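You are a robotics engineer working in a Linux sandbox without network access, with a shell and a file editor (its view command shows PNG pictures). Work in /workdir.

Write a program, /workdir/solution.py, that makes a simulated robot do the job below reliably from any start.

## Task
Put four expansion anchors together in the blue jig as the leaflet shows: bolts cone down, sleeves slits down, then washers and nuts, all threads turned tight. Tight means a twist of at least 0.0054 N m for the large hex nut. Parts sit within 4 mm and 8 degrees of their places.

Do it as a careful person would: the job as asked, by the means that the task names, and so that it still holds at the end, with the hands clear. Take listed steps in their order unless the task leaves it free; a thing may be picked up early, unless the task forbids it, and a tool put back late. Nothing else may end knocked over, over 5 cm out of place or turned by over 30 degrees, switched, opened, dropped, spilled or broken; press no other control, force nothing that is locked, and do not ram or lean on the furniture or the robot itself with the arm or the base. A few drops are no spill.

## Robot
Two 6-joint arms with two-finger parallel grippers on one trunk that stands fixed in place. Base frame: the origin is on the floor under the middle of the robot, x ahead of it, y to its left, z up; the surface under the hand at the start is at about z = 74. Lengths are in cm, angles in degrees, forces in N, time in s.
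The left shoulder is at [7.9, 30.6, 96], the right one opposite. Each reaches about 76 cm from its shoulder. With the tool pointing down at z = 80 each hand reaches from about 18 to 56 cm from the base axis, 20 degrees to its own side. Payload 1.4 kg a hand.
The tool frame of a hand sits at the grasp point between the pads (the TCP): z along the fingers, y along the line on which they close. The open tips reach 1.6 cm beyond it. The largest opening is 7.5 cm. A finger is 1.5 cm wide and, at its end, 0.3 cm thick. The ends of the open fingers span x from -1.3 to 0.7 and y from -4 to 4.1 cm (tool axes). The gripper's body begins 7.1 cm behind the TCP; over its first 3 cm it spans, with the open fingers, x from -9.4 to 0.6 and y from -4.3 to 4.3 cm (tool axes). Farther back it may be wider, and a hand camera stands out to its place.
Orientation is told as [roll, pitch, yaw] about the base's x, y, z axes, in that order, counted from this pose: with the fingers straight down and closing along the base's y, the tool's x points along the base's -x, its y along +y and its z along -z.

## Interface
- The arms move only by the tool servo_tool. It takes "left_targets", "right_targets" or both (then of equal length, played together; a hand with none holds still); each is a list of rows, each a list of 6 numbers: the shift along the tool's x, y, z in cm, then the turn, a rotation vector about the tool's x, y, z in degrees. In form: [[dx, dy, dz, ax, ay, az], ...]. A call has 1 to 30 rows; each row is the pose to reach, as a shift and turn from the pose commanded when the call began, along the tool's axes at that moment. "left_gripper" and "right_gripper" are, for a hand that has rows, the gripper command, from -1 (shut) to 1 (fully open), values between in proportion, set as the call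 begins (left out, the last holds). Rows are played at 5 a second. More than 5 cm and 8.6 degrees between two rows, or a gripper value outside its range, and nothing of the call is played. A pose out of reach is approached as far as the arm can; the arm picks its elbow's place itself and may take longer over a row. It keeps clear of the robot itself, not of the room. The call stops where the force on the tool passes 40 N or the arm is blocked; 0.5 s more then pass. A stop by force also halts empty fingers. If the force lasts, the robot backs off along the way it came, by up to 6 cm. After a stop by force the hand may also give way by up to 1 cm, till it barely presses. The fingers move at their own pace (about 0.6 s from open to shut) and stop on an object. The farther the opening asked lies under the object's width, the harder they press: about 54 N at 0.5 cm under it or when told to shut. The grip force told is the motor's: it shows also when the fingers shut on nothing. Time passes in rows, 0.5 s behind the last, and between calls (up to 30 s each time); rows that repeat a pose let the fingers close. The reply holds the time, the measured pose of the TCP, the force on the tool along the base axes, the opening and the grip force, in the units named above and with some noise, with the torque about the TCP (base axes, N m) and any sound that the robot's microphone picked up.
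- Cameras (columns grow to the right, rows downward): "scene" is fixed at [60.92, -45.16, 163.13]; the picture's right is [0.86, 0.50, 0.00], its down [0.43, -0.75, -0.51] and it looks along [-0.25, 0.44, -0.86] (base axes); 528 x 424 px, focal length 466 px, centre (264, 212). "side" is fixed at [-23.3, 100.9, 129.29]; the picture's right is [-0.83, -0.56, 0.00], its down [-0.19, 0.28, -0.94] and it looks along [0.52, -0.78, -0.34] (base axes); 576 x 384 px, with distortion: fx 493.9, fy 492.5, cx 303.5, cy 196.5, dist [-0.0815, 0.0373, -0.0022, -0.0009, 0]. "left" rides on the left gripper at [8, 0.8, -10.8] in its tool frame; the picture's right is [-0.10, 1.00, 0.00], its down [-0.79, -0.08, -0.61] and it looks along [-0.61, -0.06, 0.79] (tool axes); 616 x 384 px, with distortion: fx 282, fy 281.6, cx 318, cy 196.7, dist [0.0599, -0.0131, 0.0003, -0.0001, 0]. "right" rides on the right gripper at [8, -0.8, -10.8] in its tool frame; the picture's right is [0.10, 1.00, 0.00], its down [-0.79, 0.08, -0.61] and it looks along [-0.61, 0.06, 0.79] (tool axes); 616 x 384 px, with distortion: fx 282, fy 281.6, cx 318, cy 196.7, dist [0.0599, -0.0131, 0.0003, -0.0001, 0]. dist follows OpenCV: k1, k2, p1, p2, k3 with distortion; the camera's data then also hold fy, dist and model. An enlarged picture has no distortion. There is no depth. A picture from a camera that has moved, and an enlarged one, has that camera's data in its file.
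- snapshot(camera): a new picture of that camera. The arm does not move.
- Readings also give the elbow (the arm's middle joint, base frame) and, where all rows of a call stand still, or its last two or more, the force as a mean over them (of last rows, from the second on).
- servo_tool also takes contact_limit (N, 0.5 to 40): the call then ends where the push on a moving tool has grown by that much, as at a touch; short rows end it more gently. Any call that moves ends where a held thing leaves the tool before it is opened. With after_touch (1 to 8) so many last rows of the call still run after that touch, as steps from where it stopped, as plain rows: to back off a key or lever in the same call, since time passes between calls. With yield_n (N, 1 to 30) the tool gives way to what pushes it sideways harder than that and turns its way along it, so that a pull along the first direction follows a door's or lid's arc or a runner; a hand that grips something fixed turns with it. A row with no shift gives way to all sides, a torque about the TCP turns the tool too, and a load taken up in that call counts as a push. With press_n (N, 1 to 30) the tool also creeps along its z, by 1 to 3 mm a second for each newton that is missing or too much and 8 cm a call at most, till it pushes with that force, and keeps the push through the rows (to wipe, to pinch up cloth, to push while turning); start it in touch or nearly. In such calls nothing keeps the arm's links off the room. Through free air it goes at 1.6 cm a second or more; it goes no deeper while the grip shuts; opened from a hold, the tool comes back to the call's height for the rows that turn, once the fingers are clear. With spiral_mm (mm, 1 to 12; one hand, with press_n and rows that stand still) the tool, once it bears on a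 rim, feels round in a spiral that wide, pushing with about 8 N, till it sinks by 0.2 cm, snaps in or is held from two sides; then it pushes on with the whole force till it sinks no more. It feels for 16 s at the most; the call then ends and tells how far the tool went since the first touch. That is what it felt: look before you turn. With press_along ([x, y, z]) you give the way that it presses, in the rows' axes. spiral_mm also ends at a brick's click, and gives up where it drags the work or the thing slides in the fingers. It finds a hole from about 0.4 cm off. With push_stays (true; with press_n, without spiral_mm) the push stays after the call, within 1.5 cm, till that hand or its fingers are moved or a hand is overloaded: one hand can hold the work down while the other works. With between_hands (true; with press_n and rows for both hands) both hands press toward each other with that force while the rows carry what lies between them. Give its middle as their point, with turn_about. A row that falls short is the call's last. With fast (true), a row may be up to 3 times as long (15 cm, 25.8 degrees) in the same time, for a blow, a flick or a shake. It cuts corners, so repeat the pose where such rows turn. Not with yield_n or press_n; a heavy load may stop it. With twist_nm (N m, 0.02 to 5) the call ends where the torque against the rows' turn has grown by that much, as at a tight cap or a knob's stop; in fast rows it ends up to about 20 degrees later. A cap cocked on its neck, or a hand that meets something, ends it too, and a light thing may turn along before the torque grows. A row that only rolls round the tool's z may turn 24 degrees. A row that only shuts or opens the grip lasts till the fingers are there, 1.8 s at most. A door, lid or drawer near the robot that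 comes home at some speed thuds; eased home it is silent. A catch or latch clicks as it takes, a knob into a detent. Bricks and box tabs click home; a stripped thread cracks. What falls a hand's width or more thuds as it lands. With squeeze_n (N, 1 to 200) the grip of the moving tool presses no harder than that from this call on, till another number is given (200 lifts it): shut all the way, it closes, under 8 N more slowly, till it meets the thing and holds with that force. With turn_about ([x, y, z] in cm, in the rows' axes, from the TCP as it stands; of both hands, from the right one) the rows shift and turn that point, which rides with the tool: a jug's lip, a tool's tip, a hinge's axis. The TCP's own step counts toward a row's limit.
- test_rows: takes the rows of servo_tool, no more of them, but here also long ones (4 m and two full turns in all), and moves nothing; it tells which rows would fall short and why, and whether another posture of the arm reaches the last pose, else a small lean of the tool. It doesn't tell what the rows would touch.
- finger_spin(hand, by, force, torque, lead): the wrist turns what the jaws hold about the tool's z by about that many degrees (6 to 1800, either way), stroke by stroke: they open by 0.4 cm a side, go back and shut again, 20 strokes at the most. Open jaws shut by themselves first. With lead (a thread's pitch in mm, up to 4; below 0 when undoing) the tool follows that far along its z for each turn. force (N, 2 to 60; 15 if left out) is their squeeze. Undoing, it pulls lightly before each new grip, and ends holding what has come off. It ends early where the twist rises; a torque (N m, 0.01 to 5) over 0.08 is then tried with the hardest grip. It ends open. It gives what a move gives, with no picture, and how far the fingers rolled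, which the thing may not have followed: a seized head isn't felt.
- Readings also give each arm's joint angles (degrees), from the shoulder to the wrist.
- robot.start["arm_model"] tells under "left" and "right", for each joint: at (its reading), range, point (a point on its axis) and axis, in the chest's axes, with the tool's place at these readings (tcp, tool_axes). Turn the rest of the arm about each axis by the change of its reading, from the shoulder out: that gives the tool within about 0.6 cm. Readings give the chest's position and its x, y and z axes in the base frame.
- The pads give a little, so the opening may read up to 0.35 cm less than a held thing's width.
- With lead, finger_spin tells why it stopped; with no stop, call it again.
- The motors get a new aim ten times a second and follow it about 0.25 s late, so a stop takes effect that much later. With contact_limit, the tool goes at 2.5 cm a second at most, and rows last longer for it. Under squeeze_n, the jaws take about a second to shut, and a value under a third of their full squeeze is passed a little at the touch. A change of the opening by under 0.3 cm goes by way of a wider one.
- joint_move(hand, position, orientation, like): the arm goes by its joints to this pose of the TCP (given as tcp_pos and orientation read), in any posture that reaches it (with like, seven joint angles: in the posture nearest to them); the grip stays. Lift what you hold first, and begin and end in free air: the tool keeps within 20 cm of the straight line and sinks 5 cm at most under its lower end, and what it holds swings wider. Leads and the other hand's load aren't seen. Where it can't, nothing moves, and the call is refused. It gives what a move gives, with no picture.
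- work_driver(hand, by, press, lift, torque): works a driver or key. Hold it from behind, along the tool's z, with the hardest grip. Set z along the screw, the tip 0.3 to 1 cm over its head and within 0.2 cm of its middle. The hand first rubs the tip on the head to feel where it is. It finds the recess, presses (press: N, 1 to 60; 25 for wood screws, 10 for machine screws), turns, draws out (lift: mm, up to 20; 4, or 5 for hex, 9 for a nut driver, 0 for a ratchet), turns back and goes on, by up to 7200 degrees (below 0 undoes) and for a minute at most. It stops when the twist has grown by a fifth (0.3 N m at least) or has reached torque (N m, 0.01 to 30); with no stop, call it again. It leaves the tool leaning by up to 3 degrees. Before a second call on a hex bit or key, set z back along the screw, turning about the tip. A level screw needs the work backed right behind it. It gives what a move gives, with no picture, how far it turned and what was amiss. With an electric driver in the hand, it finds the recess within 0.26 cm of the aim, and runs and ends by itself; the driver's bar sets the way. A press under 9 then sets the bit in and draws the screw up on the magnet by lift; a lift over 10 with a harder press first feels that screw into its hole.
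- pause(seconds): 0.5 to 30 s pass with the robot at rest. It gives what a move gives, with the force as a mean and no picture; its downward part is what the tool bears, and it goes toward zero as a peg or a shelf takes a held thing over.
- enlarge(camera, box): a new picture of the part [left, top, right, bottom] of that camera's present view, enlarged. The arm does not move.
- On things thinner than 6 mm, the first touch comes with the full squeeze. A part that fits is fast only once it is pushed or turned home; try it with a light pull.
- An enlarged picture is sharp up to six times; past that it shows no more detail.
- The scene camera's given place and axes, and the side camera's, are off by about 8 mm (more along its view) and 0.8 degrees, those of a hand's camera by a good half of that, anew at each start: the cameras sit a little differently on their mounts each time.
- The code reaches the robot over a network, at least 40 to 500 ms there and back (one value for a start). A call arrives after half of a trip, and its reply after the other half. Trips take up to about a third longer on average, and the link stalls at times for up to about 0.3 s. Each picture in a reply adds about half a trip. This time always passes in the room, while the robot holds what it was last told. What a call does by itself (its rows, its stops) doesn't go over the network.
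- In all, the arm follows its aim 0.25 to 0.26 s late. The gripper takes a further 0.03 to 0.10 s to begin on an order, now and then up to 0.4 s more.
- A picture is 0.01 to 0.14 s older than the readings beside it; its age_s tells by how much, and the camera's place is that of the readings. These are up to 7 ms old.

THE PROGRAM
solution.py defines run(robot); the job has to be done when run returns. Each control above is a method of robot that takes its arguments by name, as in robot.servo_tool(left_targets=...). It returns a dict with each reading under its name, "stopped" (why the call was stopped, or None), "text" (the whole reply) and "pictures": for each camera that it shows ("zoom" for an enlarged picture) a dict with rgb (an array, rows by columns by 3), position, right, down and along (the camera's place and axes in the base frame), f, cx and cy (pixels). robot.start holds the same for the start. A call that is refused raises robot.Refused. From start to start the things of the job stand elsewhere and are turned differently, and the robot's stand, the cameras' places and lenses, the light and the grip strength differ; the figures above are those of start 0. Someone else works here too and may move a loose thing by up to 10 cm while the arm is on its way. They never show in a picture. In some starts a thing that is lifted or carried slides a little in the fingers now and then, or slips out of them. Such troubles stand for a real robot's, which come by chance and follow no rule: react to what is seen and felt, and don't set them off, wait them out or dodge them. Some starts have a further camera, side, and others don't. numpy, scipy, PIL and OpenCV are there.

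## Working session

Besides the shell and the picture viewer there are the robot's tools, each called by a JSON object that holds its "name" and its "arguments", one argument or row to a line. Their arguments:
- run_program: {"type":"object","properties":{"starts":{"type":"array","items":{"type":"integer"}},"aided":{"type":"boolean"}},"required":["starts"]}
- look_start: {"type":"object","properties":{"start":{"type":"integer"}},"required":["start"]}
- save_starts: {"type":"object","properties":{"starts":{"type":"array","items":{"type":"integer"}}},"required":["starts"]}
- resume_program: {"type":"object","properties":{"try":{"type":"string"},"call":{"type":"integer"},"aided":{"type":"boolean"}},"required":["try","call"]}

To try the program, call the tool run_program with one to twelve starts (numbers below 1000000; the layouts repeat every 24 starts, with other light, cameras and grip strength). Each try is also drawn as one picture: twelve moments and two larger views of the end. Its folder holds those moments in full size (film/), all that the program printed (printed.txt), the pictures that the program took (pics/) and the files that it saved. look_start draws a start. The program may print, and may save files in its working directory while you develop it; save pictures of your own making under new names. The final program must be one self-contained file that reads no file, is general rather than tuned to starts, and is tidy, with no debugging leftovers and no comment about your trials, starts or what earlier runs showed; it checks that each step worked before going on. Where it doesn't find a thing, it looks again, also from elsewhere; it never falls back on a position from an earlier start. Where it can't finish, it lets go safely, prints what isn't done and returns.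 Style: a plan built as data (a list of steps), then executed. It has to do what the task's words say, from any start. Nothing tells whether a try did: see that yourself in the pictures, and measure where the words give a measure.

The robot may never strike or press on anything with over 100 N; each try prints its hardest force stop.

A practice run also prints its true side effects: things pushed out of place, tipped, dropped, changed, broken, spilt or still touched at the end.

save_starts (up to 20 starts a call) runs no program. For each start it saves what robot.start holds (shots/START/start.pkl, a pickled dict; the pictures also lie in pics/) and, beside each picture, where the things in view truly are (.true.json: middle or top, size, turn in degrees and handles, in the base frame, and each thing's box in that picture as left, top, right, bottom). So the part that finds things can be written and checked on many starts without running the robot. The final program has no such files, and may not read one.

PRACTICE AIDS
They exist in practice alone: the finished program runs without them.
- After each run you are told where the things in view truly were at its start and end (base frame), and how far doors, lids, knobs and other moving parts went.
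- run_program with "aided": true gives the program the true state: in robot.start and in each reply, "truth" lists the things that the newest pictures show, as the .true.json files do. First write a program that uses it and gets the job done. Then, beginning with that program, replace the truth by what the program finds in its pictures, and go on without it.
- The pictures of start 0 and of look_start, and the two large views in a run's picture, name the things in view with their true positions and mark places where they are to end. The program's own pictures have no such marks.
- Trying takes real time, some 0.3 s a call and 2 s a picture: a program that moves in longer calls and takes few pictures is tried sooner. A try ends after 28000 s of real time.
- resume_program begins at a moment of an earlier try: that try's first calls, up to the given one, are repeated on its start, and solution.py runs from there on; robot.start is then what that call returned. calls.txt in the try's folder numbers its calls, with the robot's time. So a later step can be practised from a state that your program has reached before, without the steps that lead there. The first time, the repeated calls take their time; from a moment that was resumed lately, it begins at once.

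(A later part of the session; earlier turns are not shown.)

```bash
cd /workdir; cat dev/src/i_fitter.py
```

```text
# ------------------------------------------------------------------- fitting

BOLT_END = above(BOLT, 8.5)
# The camera is least sure along its heading: offsets (cm) that way, for one try after another at a place.
TRIES = (0, 0, 0.15, -0.15)
SPANNER_GAP = 3.8
JIG_LIFT = 4.5      # the soft arm, told to rise by this much, bears most of the jig's weight


class Fitter(Scout):
    """Does the steps of the plan."""

    def __init__(self, robot):
        super().__init__(robot)
        self.home = None            # where the jig stood
        self.failures = 0           # of the step at hand

    def fitter_of(self, kind):
        return self.left if kind == "bolt" else self.right

    # -- taking a part

    def choose(self, arms, part, hole):
        """A grasp of a part; if it costs little more, one that can go straight to the hole."""
        choices = grasps(self.bench, arms, part)
        if not choices:
            raise Trouble(f"no hand can take the {part.kind} at {np.round(part.middle[:2])}")
        for grasp in choices[:8] if hole is not None else []:
            if grasp.cost < choices[0].cost + 1.0 and placing(
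                    self.bench, grasp.arm, part.kind, inv(grasp.pose) @ part.pose, hole) is not None:
                return grasp
        return choices[0]

    def pick(self, part, hole=None):
        """Takes up a part, and returns the arm that holds it."""
        bench, kind = self.bench, KINDS[part.kind]
        grasp = self.choose(self.arms, part, hole)
        for last in (False, False, True):
            arm, before, held = grasp.arm, grasp.pose, inv(grasp.pose) @ part.pose
            self.travel(arm, shifted(grasp.pose, Z * (grasp.clear + 4)), grasp.gap)
            self.find_part(arm, part)
            far, turn = apart(before, part.pose @ inv(held))
            grasp = self.choose([arm] if far < 2.5 else self.arms, part, hole)
            far, turn = apart(before, grasp.pose)
            if grasp.arm is arm and far < 2.5 and (turn < 12 or last):
                break
        else:
            raise Trouble(f"the {part.kind} did not keep its place")
        arm.descend(grasp.pose, (grasp.clear + 2.0, grasp.clear + 0.9), gap=grasp.gap)
        held, before = inv(grasp.pose) @ part.pose, part.middle
        if not self.examine(arm, part, 0.7, 6):
            raise Trouble(f"the {part.kind} was gone when the hand came near")
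        pose = shifted(grasp.pose, part.middle - before)
        arm.descend(pose, (grasp.clear + 0.3, 0.45, 0))
        if part.kind == "nut":
            held = held @ flat(0, 0, wrap(bearing(-pose[:3, 0]) - NUT_HOLD - yaw_of(grasp.pose @ held), 60), 0)
        held = shifted(held, (inv(arm.tool) @ pose)[:3, 3] * (1, 0, 1))
        arm.grip(0, squeeze_n=kind.squeeze)
        if not -0.35 < arm.gap - kind.width < 0.1:
            gap, part.tried = arm.gap, (*part.tried, pose)
            arm.grip(grasp.gap, squeeze_n=200)
            arm.line(shifted(pose, Z * (grasp.clear + 1)), 1.0)
            raise Trouble(f"the fingers shut to {gap:.2f} cm on the {part.kind}")
        bench.loose.remove(part)
        arm.load = Part(part.kind, held)
        arm.line(shifted(pose, Z * 3), 0.8, rest=0)
        self.check_load(arm)
        return arm

    def find_part(self, arm, part):
        """Makes sure of a part's place from above it."""
        bench, before = self.bench, part.middle
        tray = bench.tray_at(before, 3.0)
        if self.examine(arm, part, 1.6, 9 if part.lying else 30):
            pose = part.pose
            if part.stowed:
                bench.move(tray, shifted(tray.pose, part.middle - before))
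            elif tray:
                fit = self.see(arm, arm.look(), tray)
                bench.move(tray, fit.pose if fit else tray.pose)
            part.pose = pose
            return
        if tray:
            pose = tray.pose
            self.find_again(arm, tray)
            if apart(pose, tray.pose)[0] > 1.5 or apart(pose, tray.pose)[1] > 5:
                raise Trouble(f"the {tray.kind} has been moved")
        bench.loose.remove(part)
        self.lose(part.kind, before, "is no longer where it was")

    def held_fit(self, arm, held, reach, tips):
        """Looks for the held part within `reach` cm of a pose in the fingers, tipped by one of some angles.

        Returns the score and the pose.
        """
        kind = arm.load.kind
        view = arm.look(Part(kind, arm.tool @ held).hull, reach + 0.15)
        x, y, z = view.tool[:3, :3].T
        T, pads, fits = view.tool @ held, apply(view.tool, (-0.3, 0, 1.0)), []
        spins = range(-24, 25, 6) if kind == "nut" and len(tips) == 1 else (0,)
        poses = [turned(T, pads, y * tip) @ flat(0, 0, spin, 0) for tip in tips for spin in spins]
        for shape in (WASHER, BEVELLED_WASHER) if kind == "washer" else (KINDS[kind].shape,):
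            start = search(view, shape, poses, max(0.04, reach / 15), reach * x, reach * z)[1]
            root = doubt(start, pads, (2.5 * y, 0.7 * x, 0.7 * z), (0.2 * x, 0.2 * z, 0.04 * y))
            fits.append(Fit(view, shape, start, np.c_[root, (0, 0, 4 * (kind == "nut"), 0, 0, 0)]))
        fit = max(fits, key=lambda fit: fit.score)
        return fit.score, inv(view.tool) @ fit.pose

    def feel(self, arm):
        """Measures how the part lies in the fingers, where it may have slid or tipped. Tells whether it shows."""
        part = arm.load
        score, held = self.held_fit(arm, part.pose, 0.25, (0,))
        if score < 0.75:
            limit = 78 if part.kind == "washer" else 36
            rough = self.held_fit(arm, part.pose, 1.2, range(-limit, limit + 1, 3))[1]
            score, held = max((score + 0.05, held), self.held_fit(arm, rough, 0.25, (0,)), key=lambda fit: fit[0])
        if score > 0.55:
            part.pose = held
        return score > 0.55

    def release(self, arm):
        """Opens the fingers and raises them clear of the part."""
        top, kind = apply(arm.tool, arm.load.hull)[:, 2].max(), KINDS[arm.load.kind]
        arm.load = None
        arm.grip(kind.width + 1.4, squeeze_n=200)
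        arm.line(shifted(arm.tool, Z * (top + 2.5 - apply(arm.tool, PAD)[:, 2].min())), 1.2)

    # -- moving a part to a handier place

    def set_down(self, arm, keep_out=()):
        """Puts the held part on a free spot of the table, handy for the arm that fits such parts."""
        bench, part = self.bench, arm.load
        kind, fitter = KINDS[part.kind], self.fitter_of(part.kind)
        lying = part.kind == "bolt" or (part.kind == "sleeve" and part.pose[2, 2] > -0.3)
        spots = table_cells(1.5).reshape(-1, 3)
        spots = spots[(spots[:, 0] > max(bench.front + 5, 24)) & (abs(spots[:, 1]) < 36)]
        areas = [block(tray.pose, 0, 0, *TRAY_HALF[tray.kind], 1) for tray in bench.trays]
        space = beside(spots, np.vstack([bench.blocks(floors=False), *areas, *keep_out])).min(1)
        space -= kind.length / 2 if lying else kind.radius
        costs = (0.5 * np.maximum(4.5 - space, 0) ** 2 + 0.02 * np.linalg.norm(spots - arm.place, axis=1)
                 + 0.15 * np.maximum(np.linalg.norm((spots - fitter.base)[:, :2], axis=1) - 42, 0)
                 + 0.3 * np.maximum(abs(np.linalg.norm((spots - arm.base)[:, :2], axis=1) - 38) - 9, 0))
        blocks, balls = bench.blocks(), hand_balls(kind.width + 1.4)

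        def resting(spot, yaw):
            return rolled_pose(part.kind, spot, yaw) if lying else flat(*spot[:2], yaw)

        def lowered(R, spot):
            T = frame(R, spot - R @ part.middle)
            return shifted(T, Z * (TABLE - apply(T, np.vstack([part.hull, PAD]))[:, 2].min()))

        for spot, turn in itertools.product(spots[np.argsort(costs)[:400:3]], (0, 30, -30, 60, -60, 90, -90)):
            heading = bearing(spot - (fitter if lying else arm).base) + turn
            T = lowered(resting(spot, heading + 180)[:3, :3] @ part.pose[:3, :3].T if lying
                        else attitude(heading, np.clip(levelling_lean(part.pose), -15, 45)), spot)
            if room(T, balls, blocks) > 0.2 and arm.ease(T) > 3 and arm.ease(shifted(T, Z * 4)) > 0:
                break
        else:
            raise Trouble(f"there is no free spot for the {part.kind}")
        self.travel(arm, shifted(T, Z * 3))
        self.feel(arm)
        T = lowered(T[:3, :3], spot)
        arm.line(shifted(T, Z * 0.8), 1.0)
        arm.line(shifted(T, -Z * 0.25), 0.4)
        arm.relax()
        self.check_load(arm)
        laid = Part(part.kind, arm.tool @ part.pose)
        laid.pose = resting(laid.middle, bearing(laid.pose[:3, 2 if lying else 0]))
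        self.release(arm)
        if not self.examine(arm, laid, 1.6, 9 if lying else 30):
            self.lose(laid.kind, laid.middle, "did not stay where it was put down")
        bench.loose.append(laid)

    @staticmethod
    def upright(T, part, at):
        """The tool pose nearest to T that stands a held part upright at a point."""
        pose = T @ part.pose
        axis = pose[:3, 2]
        tilt = unit(np.cross(axis, Z) + 1e-9) * math.degrees(math.acos(min(axis[2], 1.0)))
        return shifted(turned(T, pose[:3, 3], tilt), at - pose[:3, 3])

    # -- putting a part in its place

    def bolt_end(self, view, jig, hole):
        """The middle of the upper end of the bolt in a hole, or None."""
        T = jig @ frame(p=(HOLES[hole], 0, KINDS["bolt"].seat))
        start = search(view, BOLT_END, [T], 0.04, 0.9 * X, 0.9 * Y)[1]
        fit = Fit(view, BOLT_END, start, [0.1, 0.1, 0, 0.3, 0.3, 0.03])
        return apply(fit.pose, Z * KINDS["bolt"].length) if fit.score > GOOD and fit.count > 14 else None

    def hover(self, arm, pose):
        """From the pose at the mouth, the one above it from which the camera sees the bolt's end."""
        part = arm.load
        kind, sight = KINDS[part.kind], apply(pose, part.pose[:3, 3] - arm.mount[:3, 3]) - pose[:3, 3]
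        if part.kind == "bolt":
            aside = np.zeros(3)
        elif pose[2, 0] > 0.35:
            aside = 3.3 * pose[:3, 1]
        else:
            slope = norm(sight[:2]) / (kind.hover - sight[2])
            aside = unit(sight * (1, 1, 0)) * max(0.0, kind.radius + 0.75 - kind.hover * slope)
        return shifted(pose, Z * kind.hover + aside)

    def aim(self, arm, hole):
        """Lines the held part up over its place. Returns the tool pose at the mouth, and the jig's pose."""
        part = arm.load
        for _ in range(3):
            pose = placing(self.bench, arm, part.kind, part.pose, hole)
            if pose is None:
                raise Trouble(f"the {arm.side} hand cannot bring the {part.kind} upright to its place")
            self.travel(arm, self.hover(arm, pose))
            jig = self.see_jig(arm)
            if not self.feel(arm):
                raise Trouble(f"the {part.kind} does not show in the fingers")
            for _ in range(2):
                end = mouth = apply(jig, (HOLES[hole], 0, mouth_height(part.kind)))
                if part.kind != "bolt":
                    view = arm.look(mouth + drum(1.0, 0, 0), 0.5)
                    end = self.bolt_end(view.without([apply(view.tool, part.hull)], 0.05), jig, hole)
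                pose = self.upright(arm.tool, part, mouth if end is None else end)
                far, turn = apart(arm.tool, self.hover(arm, pose))
                if turn > 8:
                    break
                if end is not None and far < 0.8 and turn < 2.5:
                    return pose, jig
                arm.line(shifted(self.hover(arm, pose), Z * 0.5 * (end is None)), 1.0)
        raise Trouble(f"the {part.kind} could not be lined up with its place")

    def lower(self, arm, pose, depth):
        """Goes down from the mouth by a depth. Returns how far the hand followed."""
        arm.line(shifted(pose, -Z * depth), 0.4)
        self.check_load(arm)
        return pose[2, 3] - arm.place[2]

    def work_down(self, arm, pose, depth):
        """Goes down from the mouth by a depth; on a rim, it circles under a light push. Tells whether it got there."""
        for radius in (0.18, 0.3, 0.45):
            short = depth - self.lower(arm, pose, depth)
            if short < 0.55:
                return True
            bearing_down = shifted(pose, -Z * min(depth, depth - short + 0.5))
            arm.play([shifted(bearing_down, radius * level(angle)) for angle in range(0, 400, 40)])
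        return depth - self.lower(arm, pose, depth) < 0.55

    def slide_on(self, arm, pose, axis):
        """Takes a bolt, sleeve or washer down from its mouth to its seat, which lies on `axis`."""
        name = arm.load.kind
        if name == "washer":
            return self.lower(arm, pose, 0.7) > 0.42 and self.lower(arm, pose, 1.35) > 0.85
        if not self.work_down(arm, pose, 1.0):
            return False
        pose = shifted(pose, (axis - apply(pose, arm.load.place)) * (1, 1, 0))
        if name == "sleeve":
            arm.line(shifted(pose, -Z * (BOLT_TIP - 0.5)), 1.0, rest=0)
        return self.work_down(arm, pose, mouth_height(name) - KINDS[name].seat)

    def start_thread(self, arm, pose):
        """Presses the nut on the bolt and gives it a first turn. A light pull tells whether it has taken."""
        end = apply(pose, arm.load.place)
        self.lower(arm, pose, 0.8)
        poses = [turned(pose, end, -Z * angle) for angle in range(8, FIRST_TURN + 1, 8)]
        arm.play([shifted(T, -Z * 0.8) for T in poses + poses[-1:]])
        pose = poses[-1]
        arm.line(shifted(pose, Z * 1.7), 0.35)
        self.check_load(arm)
        nut, drop = apply(arm.tool, arm.load.place), BOLT_TIP - KINDS["washer"].seat
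        view = arm.look(np.vstack([end + drum(1.2, -drop, 0), nut + drum(1.1, 0, 1)]), 0.3)
        view = view.without([apply(view.tool, arm.load.hull), nut + drum(0.6, -2.5, 0)], 0.05)
        stays, follows = (search(view, WASHER, [flat(*nut[:2], 0, z - drop)], 0.04, 0.2 * X, 0.2 * Y)[0]
                          for z in (end[2], nut[2]))
        if follows > stays:
            self.lower(arm, pose, 0.2)
        return follows > stays

    def put(self, arm, hole):
        """Puts the held part in its place and looks whether it sits there."""
        kind = arm.load.kind
        for offset in TRIES:
            pose, jig = self.aim(arm, hole)
            pose = shifted(pose, level(bearing(-pose[:3, 0])) * offset)
            arm.descend(pose, KINDS[kind].hover * np.array([0.6, 0.35]), arm.load.place)
            arm.descend(pose, (0.3,), arm.load.place)
            if (self.start_thread(arm, pose) if kind == "nut"
                    else self.slide_on(arm, pose, apply(jig, (HOLES[hole], 0, 0)))):
                break
            arm.line(shifted(frame(arm.tool[:3, :3], pose[:3, 3]) if kind != "nut" else arm.tool, Z * 1.5), 0.8)
        else:
            raise Trouble(f"the {kind} did not go onto its place")
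        self.release(arm)
        if kind != "nut" and not self.seated(arm, kind, hole, jig):
            self.lose(kind, self.bench.hole(hole), "does not sit in its place")
        self.bench.fitted[hole].append(kind)

    def seated(self, arm, kind, hole, jig):
        """Whether a bolt, sleeve or washer shows at its seat."""
        view = arm.look(apply(jig, (HOLES[hole], 0, BOLT_TIP)) + drum(1.2, -2, 0), 0.7)
        end = self.bolt_end(view, jig, hole)
        if end is None or kind == "bolt":
            return end is not None
        shape = above(KINDS[kind].shape, KINDS[kind].length - 1.0)
        view = view.without([end + drum(0.58, -1.1, 0)], 0.03)
        start = search(view, shape, [flat(*end[:2], 0, end[2] - BOLT_TIP + KINDS[kind].seat)], 0.04, 0.2 * X, 0.2 * Y)[1]
        return Fit(view, shape, start, [0.3, 0.3, 0, 0.08, 0.08, 0.05]).score > 0.5

    def fit(self, kind, hole):
        """Fits one part: takes it, by way of a handier spot if need be, and puts it in its place."""
        bench = self.bench
        for turn in range(6):
            arm = next((arm for arm in self.arms if arm.load), None)
            if arm:
                if (turn == 0 and self.failures % 3 == 2) or placing(bench, arm, kind, arm.load.pose, hole) is None:
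                    self.set_down(arm)
                    continue
                return self.put(arm, hole)
            if not bench.parts(kind):
                self.hunt(kind, bench.hole(hole), (50, -50, 0)[self.failures % 3])
            if not bench.parts(kind):
                raise Trouble(f"no {kind} was found")
            self.pick(min(bench.parts(kind), key=lambda part: part.middle[1]), hole)
        raise Trouble(f"the {kind} did not come to its place")

    # -- running a nut down

    def read_nut(self, arm, hole):
        """The pose of the nut on an anchor, and whether it is down: then the bolt's end is level with it."""
        at = self.bench.hole(hole, KINDS["nut"].seat + 0.45)
        view = arm.look(at + drum(1.1, -0.45, 1.45), 0.6)
        sight = unit(at - view.eye)
        across = unit(np.cross(sight, Z))
        start = search(view, nut_shape, [flat(*at[:2], yaw, at[2]) for yaw in range(0, 60, 6)], 0.07,
                       0.7 * across, 0.9 * np.cross(sight, across))[1]
        fit = max((Fit(view, nut_shape, shifted(start, sight * more), [1, 1, 5, 0.3, 0.3, 0.3])
                   for more in (-0.6, 0, 0.6)), key=lambda fit: fit.score)
        if fit.score < GOOD:
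            raise Trouble("the nut does not show on its anchor")
        return fit.pose, tip_depth(view, fit.pose) < 0.17

    def stroke(self, arm, at, start, end, press, **options):
        """Shuts the fingers on a nut and turns it clockwise, from one heading to another, pushing down."""
        lag, arm.lag = arm.lag, np.zeros(3)
        poses = [spanner(at - Z * press, heading) for heading in np.linspace(start, end, math.ceil((start - end) / 15) + 1)]
        whole = arm.play(poses + [spanner(at, end)], 0, 3, fast=True, squeeze_n=200, **options)
        arm.lag = lag
        if abs(arm.gap - NUT_FLATS) > 0.35:
            raise Trouble("the fingers missed the nut")
        return whole

    def tighten(self, hole):
        """Runs a nut down by half turns until the bolt's end is level with it, then turns it hard."""
        at, seat = self.bench.hole(hole, KINDS["nut"].seat), KINDS["nut"].seat

        def spare(arm):
            return min(arm.ease(spanner(at + Z * up, bearing(at - arm.base) + turn))
                       for up in (0, 3.5) for turn in range(-90, 91, 30))

        arm = max(self.arms, key=lambda arm: min(spare(arm), 15) + 8 * (not arm.resting))
        end = bearing(at - arm.base) - 90
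        self.travel(arm, spanner(at + Z * 3.2, end + 150), SPANNER_GAP)
        z = apply(self.see_jig(arm), (HOLES[hole], 0, seat))[2]
        for count in (11, 4, 4, 6):
            nut, down = self.read_nut(arm, hole)
            at = np.r_[nut[:2, 3], z]
            start = end + 150 + wrap(yaw_of(nut) + NUT_HOLD - end - 150, 60)
            arm.descend(spanner(at, start), (2.2, 0.9, 0), gap=SPANNER_GAP)
            for _ in range(1 if down else count):
                self.stroke(arm, at, start, end, 0.5)
                start = end + 180
                arm.play([spanner(at, heading) for heading in [*np.linspace(end, start, 13)[1:], start]],
                         SPANNER_GAP, 3, fast=True)
                arm.correct(spanner(at, start), (0, 0, TIP))
            if down:
                self.stroke(arm, at, start, end, 2.0, twist_nm=0.03)
                arm.relax()
                arm.grip(SPANNER_GAP)
            arm.line(shifted(arm.tool, Z * 3.2), 1.0)
            if down and self.read_nut(arm, hole)[1]:
                return
        raise Trouble("the nut did not come down")

    # -- sliding the jig

    def drag(self, arm, grip, way):
        """Takes most of the held jig's weight off the table and draws it along a way."""
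        height, push = (arm.tool @ inv(grip))[2, 3], np.zeros(3)
        arm.line(shifted(arm.tool, Z * JIG_LIFT), 1.0)
        for k, states in enumerate(np.array_split(way, 5) + [way[-1:]] * 3):
            arm.play([flat(*(state + push), height + JIG_LIFT) @ grip for state in np.repeat(states, 2, 0)])
            now = arm.tool @ inv(grip)
            miss = np.r_[states[-1, :2] - now[:2, 3], wrap(states[-1, 2] - yaw_of(now))]
            if k > 3 and norm(miss * (1, 1, 0.2)) < 0.8:
                break
            push = np.clip(push + 0.6 * miss, (-3, -3, -12), (3, 3, 12))
        self.displace(self.bench.jig, now)
        arm.line(flat(*now[:2, 3], yaw_of(now), height) @ grip, 0.8, rest=2)

    def slide(self, goals):
        """Slides the jig to one of some goals, after clearing its way."""
        bench, arm = self.bench, self.left
        for _ in range(6):
            for way, parts in jig_routes(bench, arm, goals(bench.jig.pose)):
                grip = jig_grip(bench, arm, way)
                if grip is not None:
                    break
            else:
                raise Trouble("there is no way for the jig")
            if not parts:
                break
            lane = [block(flat(*state), 0, 0, JIG_LENGTH / 2, JIG_WIDTH / 2, 0) for state in way]
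            self.set_down(self.pick(parts[0]), lane)
        self.travel(arm, shifted(bench.jig.pose @ grip, Z * 9), FULL_GAP)
        jig = self.see_jig(arm)
        pose = flat(*jig[:2, 3], yaw_of(jig), jig[2, 3]) @ grip
        arm.line(shifted(pose, Z * 4), 1.5, rest=0)
        arm.descend(pose, (2.5, 1.0, 0))
        arm.grip(0, squeeze_n=200)
        if abs(arm.gap - JIG_WIDTH) < 0.4:
            self.drag(arm, grip, way)
        arm.grip(FULL_GAP)
        arm.line(shifted(arm.tool, Z * 9), 1.5)
        self.see_jig(arm)
        if norm((bench.jig.place - flat(*way[-1])[:3, 3])[:2]) > 2.2 or abs(wrap(yaw_of(bench.jig.pose) - way[-1, 2])) > 10:
            raise Trouble("the jig did not come along")

    def fetch_jig(self):
        """Brings the jig before the robot, where both hands reach all its holes."""
        bench = self.bench

        def goals(jig):
            turns = [wrap(90 - yaw_of(jig), 180) + more for more in (-180, 0, 180)]
            return [(0.08 * abs(x - 29) + 0.1 * abs(y + 3), x, y, turn)
                    for x in range(25, 36) for y in (-7, -5, -3, -1) for turn in turns if abs(turn) < 170]

        x, y = bench.jig.place[:2]
        if self.home is None:
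            self.home = bench.jig.pose
        if not (25 < x < 35 and -8 < y < 0 and abs(wrap(yaw_of(bench.jig.pose) - 90, 180)) < 12):
            self.slide(goals)
        if yaw_of(bench.jig.pose) < 0:
            self.displace(bench.jig, bench.jig.pose @ flat(0, 0, 180, 0))
            self.home = self.home @ flat(0, 0, 180, 0)
        for arm, count, fixed in ((self.left, 2, None), (self.right, 3, bench.jig)):
            self.circle(arm, bench.jig, count, rough=False)
            self.calibrate(arm, fixed)

    def return_jig(self):
        """Slides the jig back to where it stood."""
        def goals(jig):
            turn = wrap(yaw_of(self.home) - yaw_of(jig))
            return [(0.3 * math.hypot(dx, dy) + 0.05 * abs(more), self.home[0, 3] + dx, self.home[1, 3] + dy, turn + more)
                    for dx, dy, more in itertools.product((-1.5, 0, 1.5), (-1.5, 0, 1.5), (-8, 0, 8))]

        far, turn = apart(self.bench.jig.pose, self.home)
        if far > 3 or turn > 15:
            self.slide(goals)

    def inspect(self):
        """Looks whether all four anchors stand in the jig with their nuts down."""
        for hole in range(len(HOLES)):
            at = self.bench.hole(hole, BOLT_TIP)
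            if not self.face(self.left, at, 20):
                raise Trouble("an anchor is out of sight")
            if not self.read_nut(self.left, hole)[1]:
                raise Trouble("a nut is not down")

    # -- after trouble

    def recover(self):
        """Frees the fingers of whatever they hold but should not, and looks for what was lost."""
        for arm in self.arms:
            if not arm.load and not arm.resting and arm.gap > 0.7:
                arm.grip(min(arm.gap + 1.0, FULL_GAP), squeeze_n=200)
        if self.lost:
            lost, self.lost = self.lost, None
            self.hunt(*lost)

    def withdraw(self):
        """Lays down what is held and takes the hands away."""
        for arm in self.arms:
            if arm.load:
                self.set_down(arm)
        for arm in self.arms:
            self.rest(arm)
```

```bash
cd /workdir; cat dev/src/a_geom.py dev/src/c_shapes.py
```

```text
import copy
import functools
import itertools
import math
from dataclasses import dataclass

import cv2
import numpy as np
from scipy import ndimage as ndi
from scipy.optimize import least_squares
from scipy.spatial.transform import Rotation

# ---------------------------------------------------------------- sizes (cm)

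TABLE = 74.0
JIG_LENGTH, JIG_WIDTH, JIG_HEIGHT = 26.0, 5.0, 3.4
JIG_TOP = TABLE + JIG_HEIGHT
HOLES = (-9.9, -3.3, 3.3, 9.9)
NUT_FLATS, NUT_HEIGHT = 1.9, 1.0
NUT_HOLD = 30.0                 # the hand's heading from the nut's x at which the pads lie firmly
PITCH = 0.175
TRAY_HALF = {"bolt tray": (10.05, 10.15), "sleeve tray": (10.0, 10.57)}
TRAY_FLOOR, TRAY_RIM = 0.4, 1.0
LEAFLET_HALF = 21.0
TIP = 1.6                       # the finger tips lie this far beyond the TCP
FULL_GAP = 7.5
UNSEEN = 0.15                   # the match granted to an edge that is out of view

X, Y, Z = np.eye(3)
DOWN = np.diag([-1.0, 1.0, -1.0])


class Trouble(Exception):
    """A step did not work."""


# ------------------------------------------------------------------ geometry

def rot(v):
    """Rotation matrix of a rotation vector in degrees."""
    return cv2.Rodrigues(np.radians(np.asarray(v, float)))[0]


def unrot(R):
    return Rotation.from_matrix(R).as_rotvec(degrees=True)


def frame(R=None, p=(0, 0, 0)):
    T = np.eye(4)
    T[:3, 3] = p
    if R is not None:
        T[:3, :3] = R
    return T


def inv(T):
    return frame(T[:3, :3].T, -T[:3, :3].T @ T[:3, 3])


def apply(T, points):
    return np.asarray(points, float) @ T[:3, :3].T + T[:3, 3]


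def shifted(T, d):
    return frame(T[:3, :3], T[:3, 3] + d)


def flat(x, y, yaw=0.0, z=TABLE):
    """A level pose."""
    return frame(rot(Z * yaw), (x, y, z))


def yaw_of(T):
    return bearing(T[:3, 0])


def turned(T, point, turn):
    """The pose T, turned by a rotation vector about a point."""
    R = rot(turn)
    return frame(R, point - R @ point) @ T


def nudge(x):
    """Pose of six numbers: a rotation vector, then a shift."""
    return frame(rot(x[:3]), x[3:6])


def unnudge(T):
    return np.r_[unrot(T[:3, :3]), T[:3, 3]]


def norm(v):
    return float(np.linalg.norm(v))


def unit(v):
    return v / np.linalg.norm(v, axis=-1, keepdims=True)


def bearing(v):
    return math.degrees(math.atan2(v[1], v[0]))


def level(degrees):
    """Horizontal unit vector with that bearing."""
    return rot(Z * degrees) @ X


def wrap(angle, period=360.0):
    return (angle + period / 2) % period - period / 2


def attitude(heading, lean=0.0):
    """Tool axes: the camera faces `heading`, the fingers lean that way from straight down."""
    return rot(Z * heading) @ rot(-Y * lean) @ DOWN


def between(A, B, share):
    turn = unrot(A[:3, :3].T @ B[:3, :3])
    return frame(A[:3, :3] @ rot(turn * share), A[:3, 3] + (B[:3, 3] - A[:3, 3]) * share)


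def apart(A, B):
    """Distance and angle between two poses."""
    return norm(A[:3, 3] - B[:3, 3]), norm(unrot(A[:3, :3].T @ B[:3, :3]))


# -------------------------------------------------------------------- shapes
# A shape maps the eye's place in its own axes to the edges that show from there.

def finger_shape(gap):
    def shape(eye):
        edges = []
        for side in (-1, 1):
            def at(x, out, z):
                return x, side * (gap / 2 + out), z
            edges += [segment(at(0.48, 0.08, 1.625), at(0.48, 0.16, 1.625), 3),
                      segment(at(0.48, 0.35, 1.35), at(0.48, 0.783, -1.06), 20)[:-1],
                      segment(at(0.48, 0.783, -1.06), at(0.48, 2.047, -4.06), 20)[1:]]
            if side * eye[1] < gap / 2 - 0.3:
                edges += [segment(at(0.18, 0.006, TIP), at(-0.75, 0.006, TIP), 8)[:-1],
                          segment(at(-0.75, 0.006, TIP), at(-3.26, 0.082, -1.4), 20)[1:]]
        return np.vstack(edges)
    return shape


def gripper_hulls(gap):
    """Convex pieces of the gripper, in tool axes."""
    cuts = ((1.63, -0.75, 0.3), (-1.06, -3.0, 0.78), (-7.1, -8.0, 3.35))
    hulls = [list(itertools.product((-9.4, 0.7), (-7.5, 7.5), (-6.0, -9.0)))]
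    for side in (-1, 1):
        for pair in (cuts[:2], cuts[1:]):
            hulls.append([(x, side * (gap / 2 + out), z) for z, far, thick in pair
                          for x in (0.48, far) for out in (0, thick)])
    return [np.array(hull) for hull in hulls]


def jig_shape(empty=range(4)):
    """The jig, from the middle of its top, with the holes that are empty."""
    a, b, h = JIG_LENGTH / 2, JIG_WIDTH / 2, -JIG_HEIGHT

    def shape(eye):
        edges = []
        for s in (-1, 1):
            edges += [segment((-a, s * b, 0), (a, s * b, 0), 60),
                      segment((s * a, -b, 0), (s * a, b, 0), 16)]
            if s * eye[1] > b + 2:
                edges.append(segment((-a, s * b, h), (a, s * b, h), 30))
            if s * eye[0] > a + 2:
                edges.append(segment((s * a, -b, h), (s * a, b, h), 8))
            for t in (-1, 1):
                if (t * eye[0] > a) != (s * eye[1] > b):
                    edges.append(segment((t * a, s * b, 0), (t * a, s * b, h), 8))
        for k in empty:
            rim = ring(0.88, -0.2, 24, HOLES[k])
            sight = eye - rim[:, :3]
            outward = (rim[:, :3] - (HOLES[k], 0, -0.2)) / 0.88
            edges.append(rim[(sight * outward).sum(1) < 0.8 * sight[:, 2]])
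        return np.vstack(edges)
    return shape


def tray_shape(name):
    """A tray's silhouette, from the middle of its underside."""
    a, b = TRAY_HALF[name]

    def shape(eye):
        edges = []
        for s in (-1, 1):
            z = 0 if s * eye[0] > a else TRAY_RIM
            edges.append(segment((s * a, 1.3 - b, z), (s * a, b - 1.3, z), 40))
            z = 0 if s * eye[1] > b else TRAY_RIM
            edges.append(segment((1.3 - a, s * b, z), (a - 1.3, s * b, z), 40))
        return np.vstack(edges)
    return shape


def lathe(profile, rings, density=6):
    """A turned part. `profile` is its closed section as (radius, height), counter-clockwise;
    `rings` are the corners of it that show as lines."""
    profile = np.array(profile, float)
    section = np.zeros((2400, 300), np.uint8)
    cv2.fillPoly(section, [np.round(profile * 200 + [0, 200]).astype(np.int32)], 1)
    section[:, 0] = section[:, 1]
    section = cv2.erode(section, np.ones((3, 3), np.uint8))
    lines = np.vstack([ring(r, z, int(5 * density)) for r, z in rings])
    steps = np.geomspace(0.03, 10, 45)[:, None, None]

    def shape(eye):
        edges, away, side = [lines], math.hypot(*eye[:2]), math.atan2(eye[1], eye[0])
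        for (r0, z0), (r1, z1) in zip(profile, profile[1:]):
            facing = (r0 + (r1 - r0) / max(z1 - z0, 1e-6) * (eye[2] - z0)) / away
            if z1 - z0 > 0.2 and abs(facing) < 1:
                for angle in (side - math.acos(facing), side + math.acos(facing)):
                    c, s = math.cos(angle), math.sin(angle)
                    seen = (z1 - z0) * away / norm(eye - (0, 0, z0))
                    edges.append(segment((r0 * c, r0 * s, z0), (r1 * c, r1 * s, z1),
                                         math.ceil(density * seen)))
        edges = np.vstack(edges)
        way = edges[:, :3] + steps * unit(eye - edges[:, :3])
        rows = np.clip(way[..., 2] * 200 + 200.5, 0, 2399).astype(int)
        columns = np.clip(np.hypot(way[..., 0], way[..., 1]) * 200 + 0.5, 0, 299).astype(int)
        return edges[~section[rows, columns].any(0)]
    return shape


BOLT = lathe([(0, 0), (0.78, 0), (0.78, 0.12), (0.545, 2.0), (0.545, 5.45), (0.575, 5.46), (0.58, 8.6),
              (0.6, 8.7), (0.45, 9), (0, 9)], [(0.78, 0), (0.575, 5.46), (0.45, 9)])
SLEEVE = lathe([(0.65, 0), (0.8, 0), (0.8, 6.6), (0.65, 6.6)], [(0.8, 0), (0.8, 6.6), (0.65, 6.6)])
WASHER = lathe([(0.65, 0), (1.2, 0), (1.2, 0.25), (0.65, 0.25)], [(1.2, 0), (1.2, 0.25), (0.65, 0.25)])
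BEVEL = [(0.655, 0), (1.2, 0), (1.2, 0.2), (1.15, 0.25), (0.69, 0.25), (0.655, 0.215)]
BEVELLED_WASHER = lathe(BEVEL, BEVEL)       # the washer with its other face up


def nut_shape(eye):
    """The nut, from the middle of its underside, with two flats facing along y."""
    turns = np.arange(6) * 60.0
    corners = np.array([level(turn) for turn in turns]) * NUT_FLATS / math.sqrt(3)
    faces = [eye @ level(turn + 30) > NUT_FLATS / 2 for turn in turns]
    top = Z * NUT_HEIGHT
    edges = [ring(0.91, NUT_HEIGHT, 30), ring(0.645, NUT_HEIGHT, 18), ring(0.525, NUT_HEIGHT - 0.08, 18)]
    for k in range(6):
        a, b = corners[k], corners[(k + 1) % 6]
        for corner in (a, b):
            edges.append(segment(corner + top - 0.1 * Z, (a + b) / 2 + top - 0.01 * Z, 4))
            if faces[k]:
                edges.append(segment(corner + 0.1 * Z, (a + b) / 2 + 0.01 * Z, 3))
        if faces[k] != faces[k - 1]:
            edges.append(segment(a + 0.1 * Z, a + top - 0.1 * Z, 3))
    return np.vstack(edges)


def above(shape, z):
    """The part of a shape that lies above a height."""
    def part(eye):
        edges = shape(eye)
        return edges[edges[:, 2] > z]
    return part


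def drum(radius, bottom, top):
    """Points that enclose a cylinder."""
    return np.vstack([ring(radius * 1.04, z, 12)[:, :3] for z in (bottom, top)])


def box_corners(a, b, bottom, top):
    return np.array(list(itertools.product((-a, a), (-b, b), (bottom, top))))


@dataclass
class Kind:
    """A kind of part. Its origin is the middle of the end that goes down."""
    shape: object
    length: float
    radius: float
    width: float        # where the fingers hold it
    seat: float         # height of its origin over the jig's top, once fitted
    hover: float        # height at which it is aimed at its place
    squeeze: float


KINDS = {"bolt": Kind(BOLT, 9.0, 0.78, 1.1, -2.6, 1.5, 200),
         "sleeve": Kind(SLEEVE, 6.6, 0.8, 1.6, -1.43, 2.0, 200),
         "washer": Kind(WASHER, 0.25, 1.2, 2.4, 5.17, 3.0, 40),
         "nut": Kind(nut_shape, NUT_HEIGHT, 1.1, NUT_FLATS, 5.42, 3.0, 200)}
BOLT_TIP = KINDS["bolt"].seat + KINDS["bolt"].length
```

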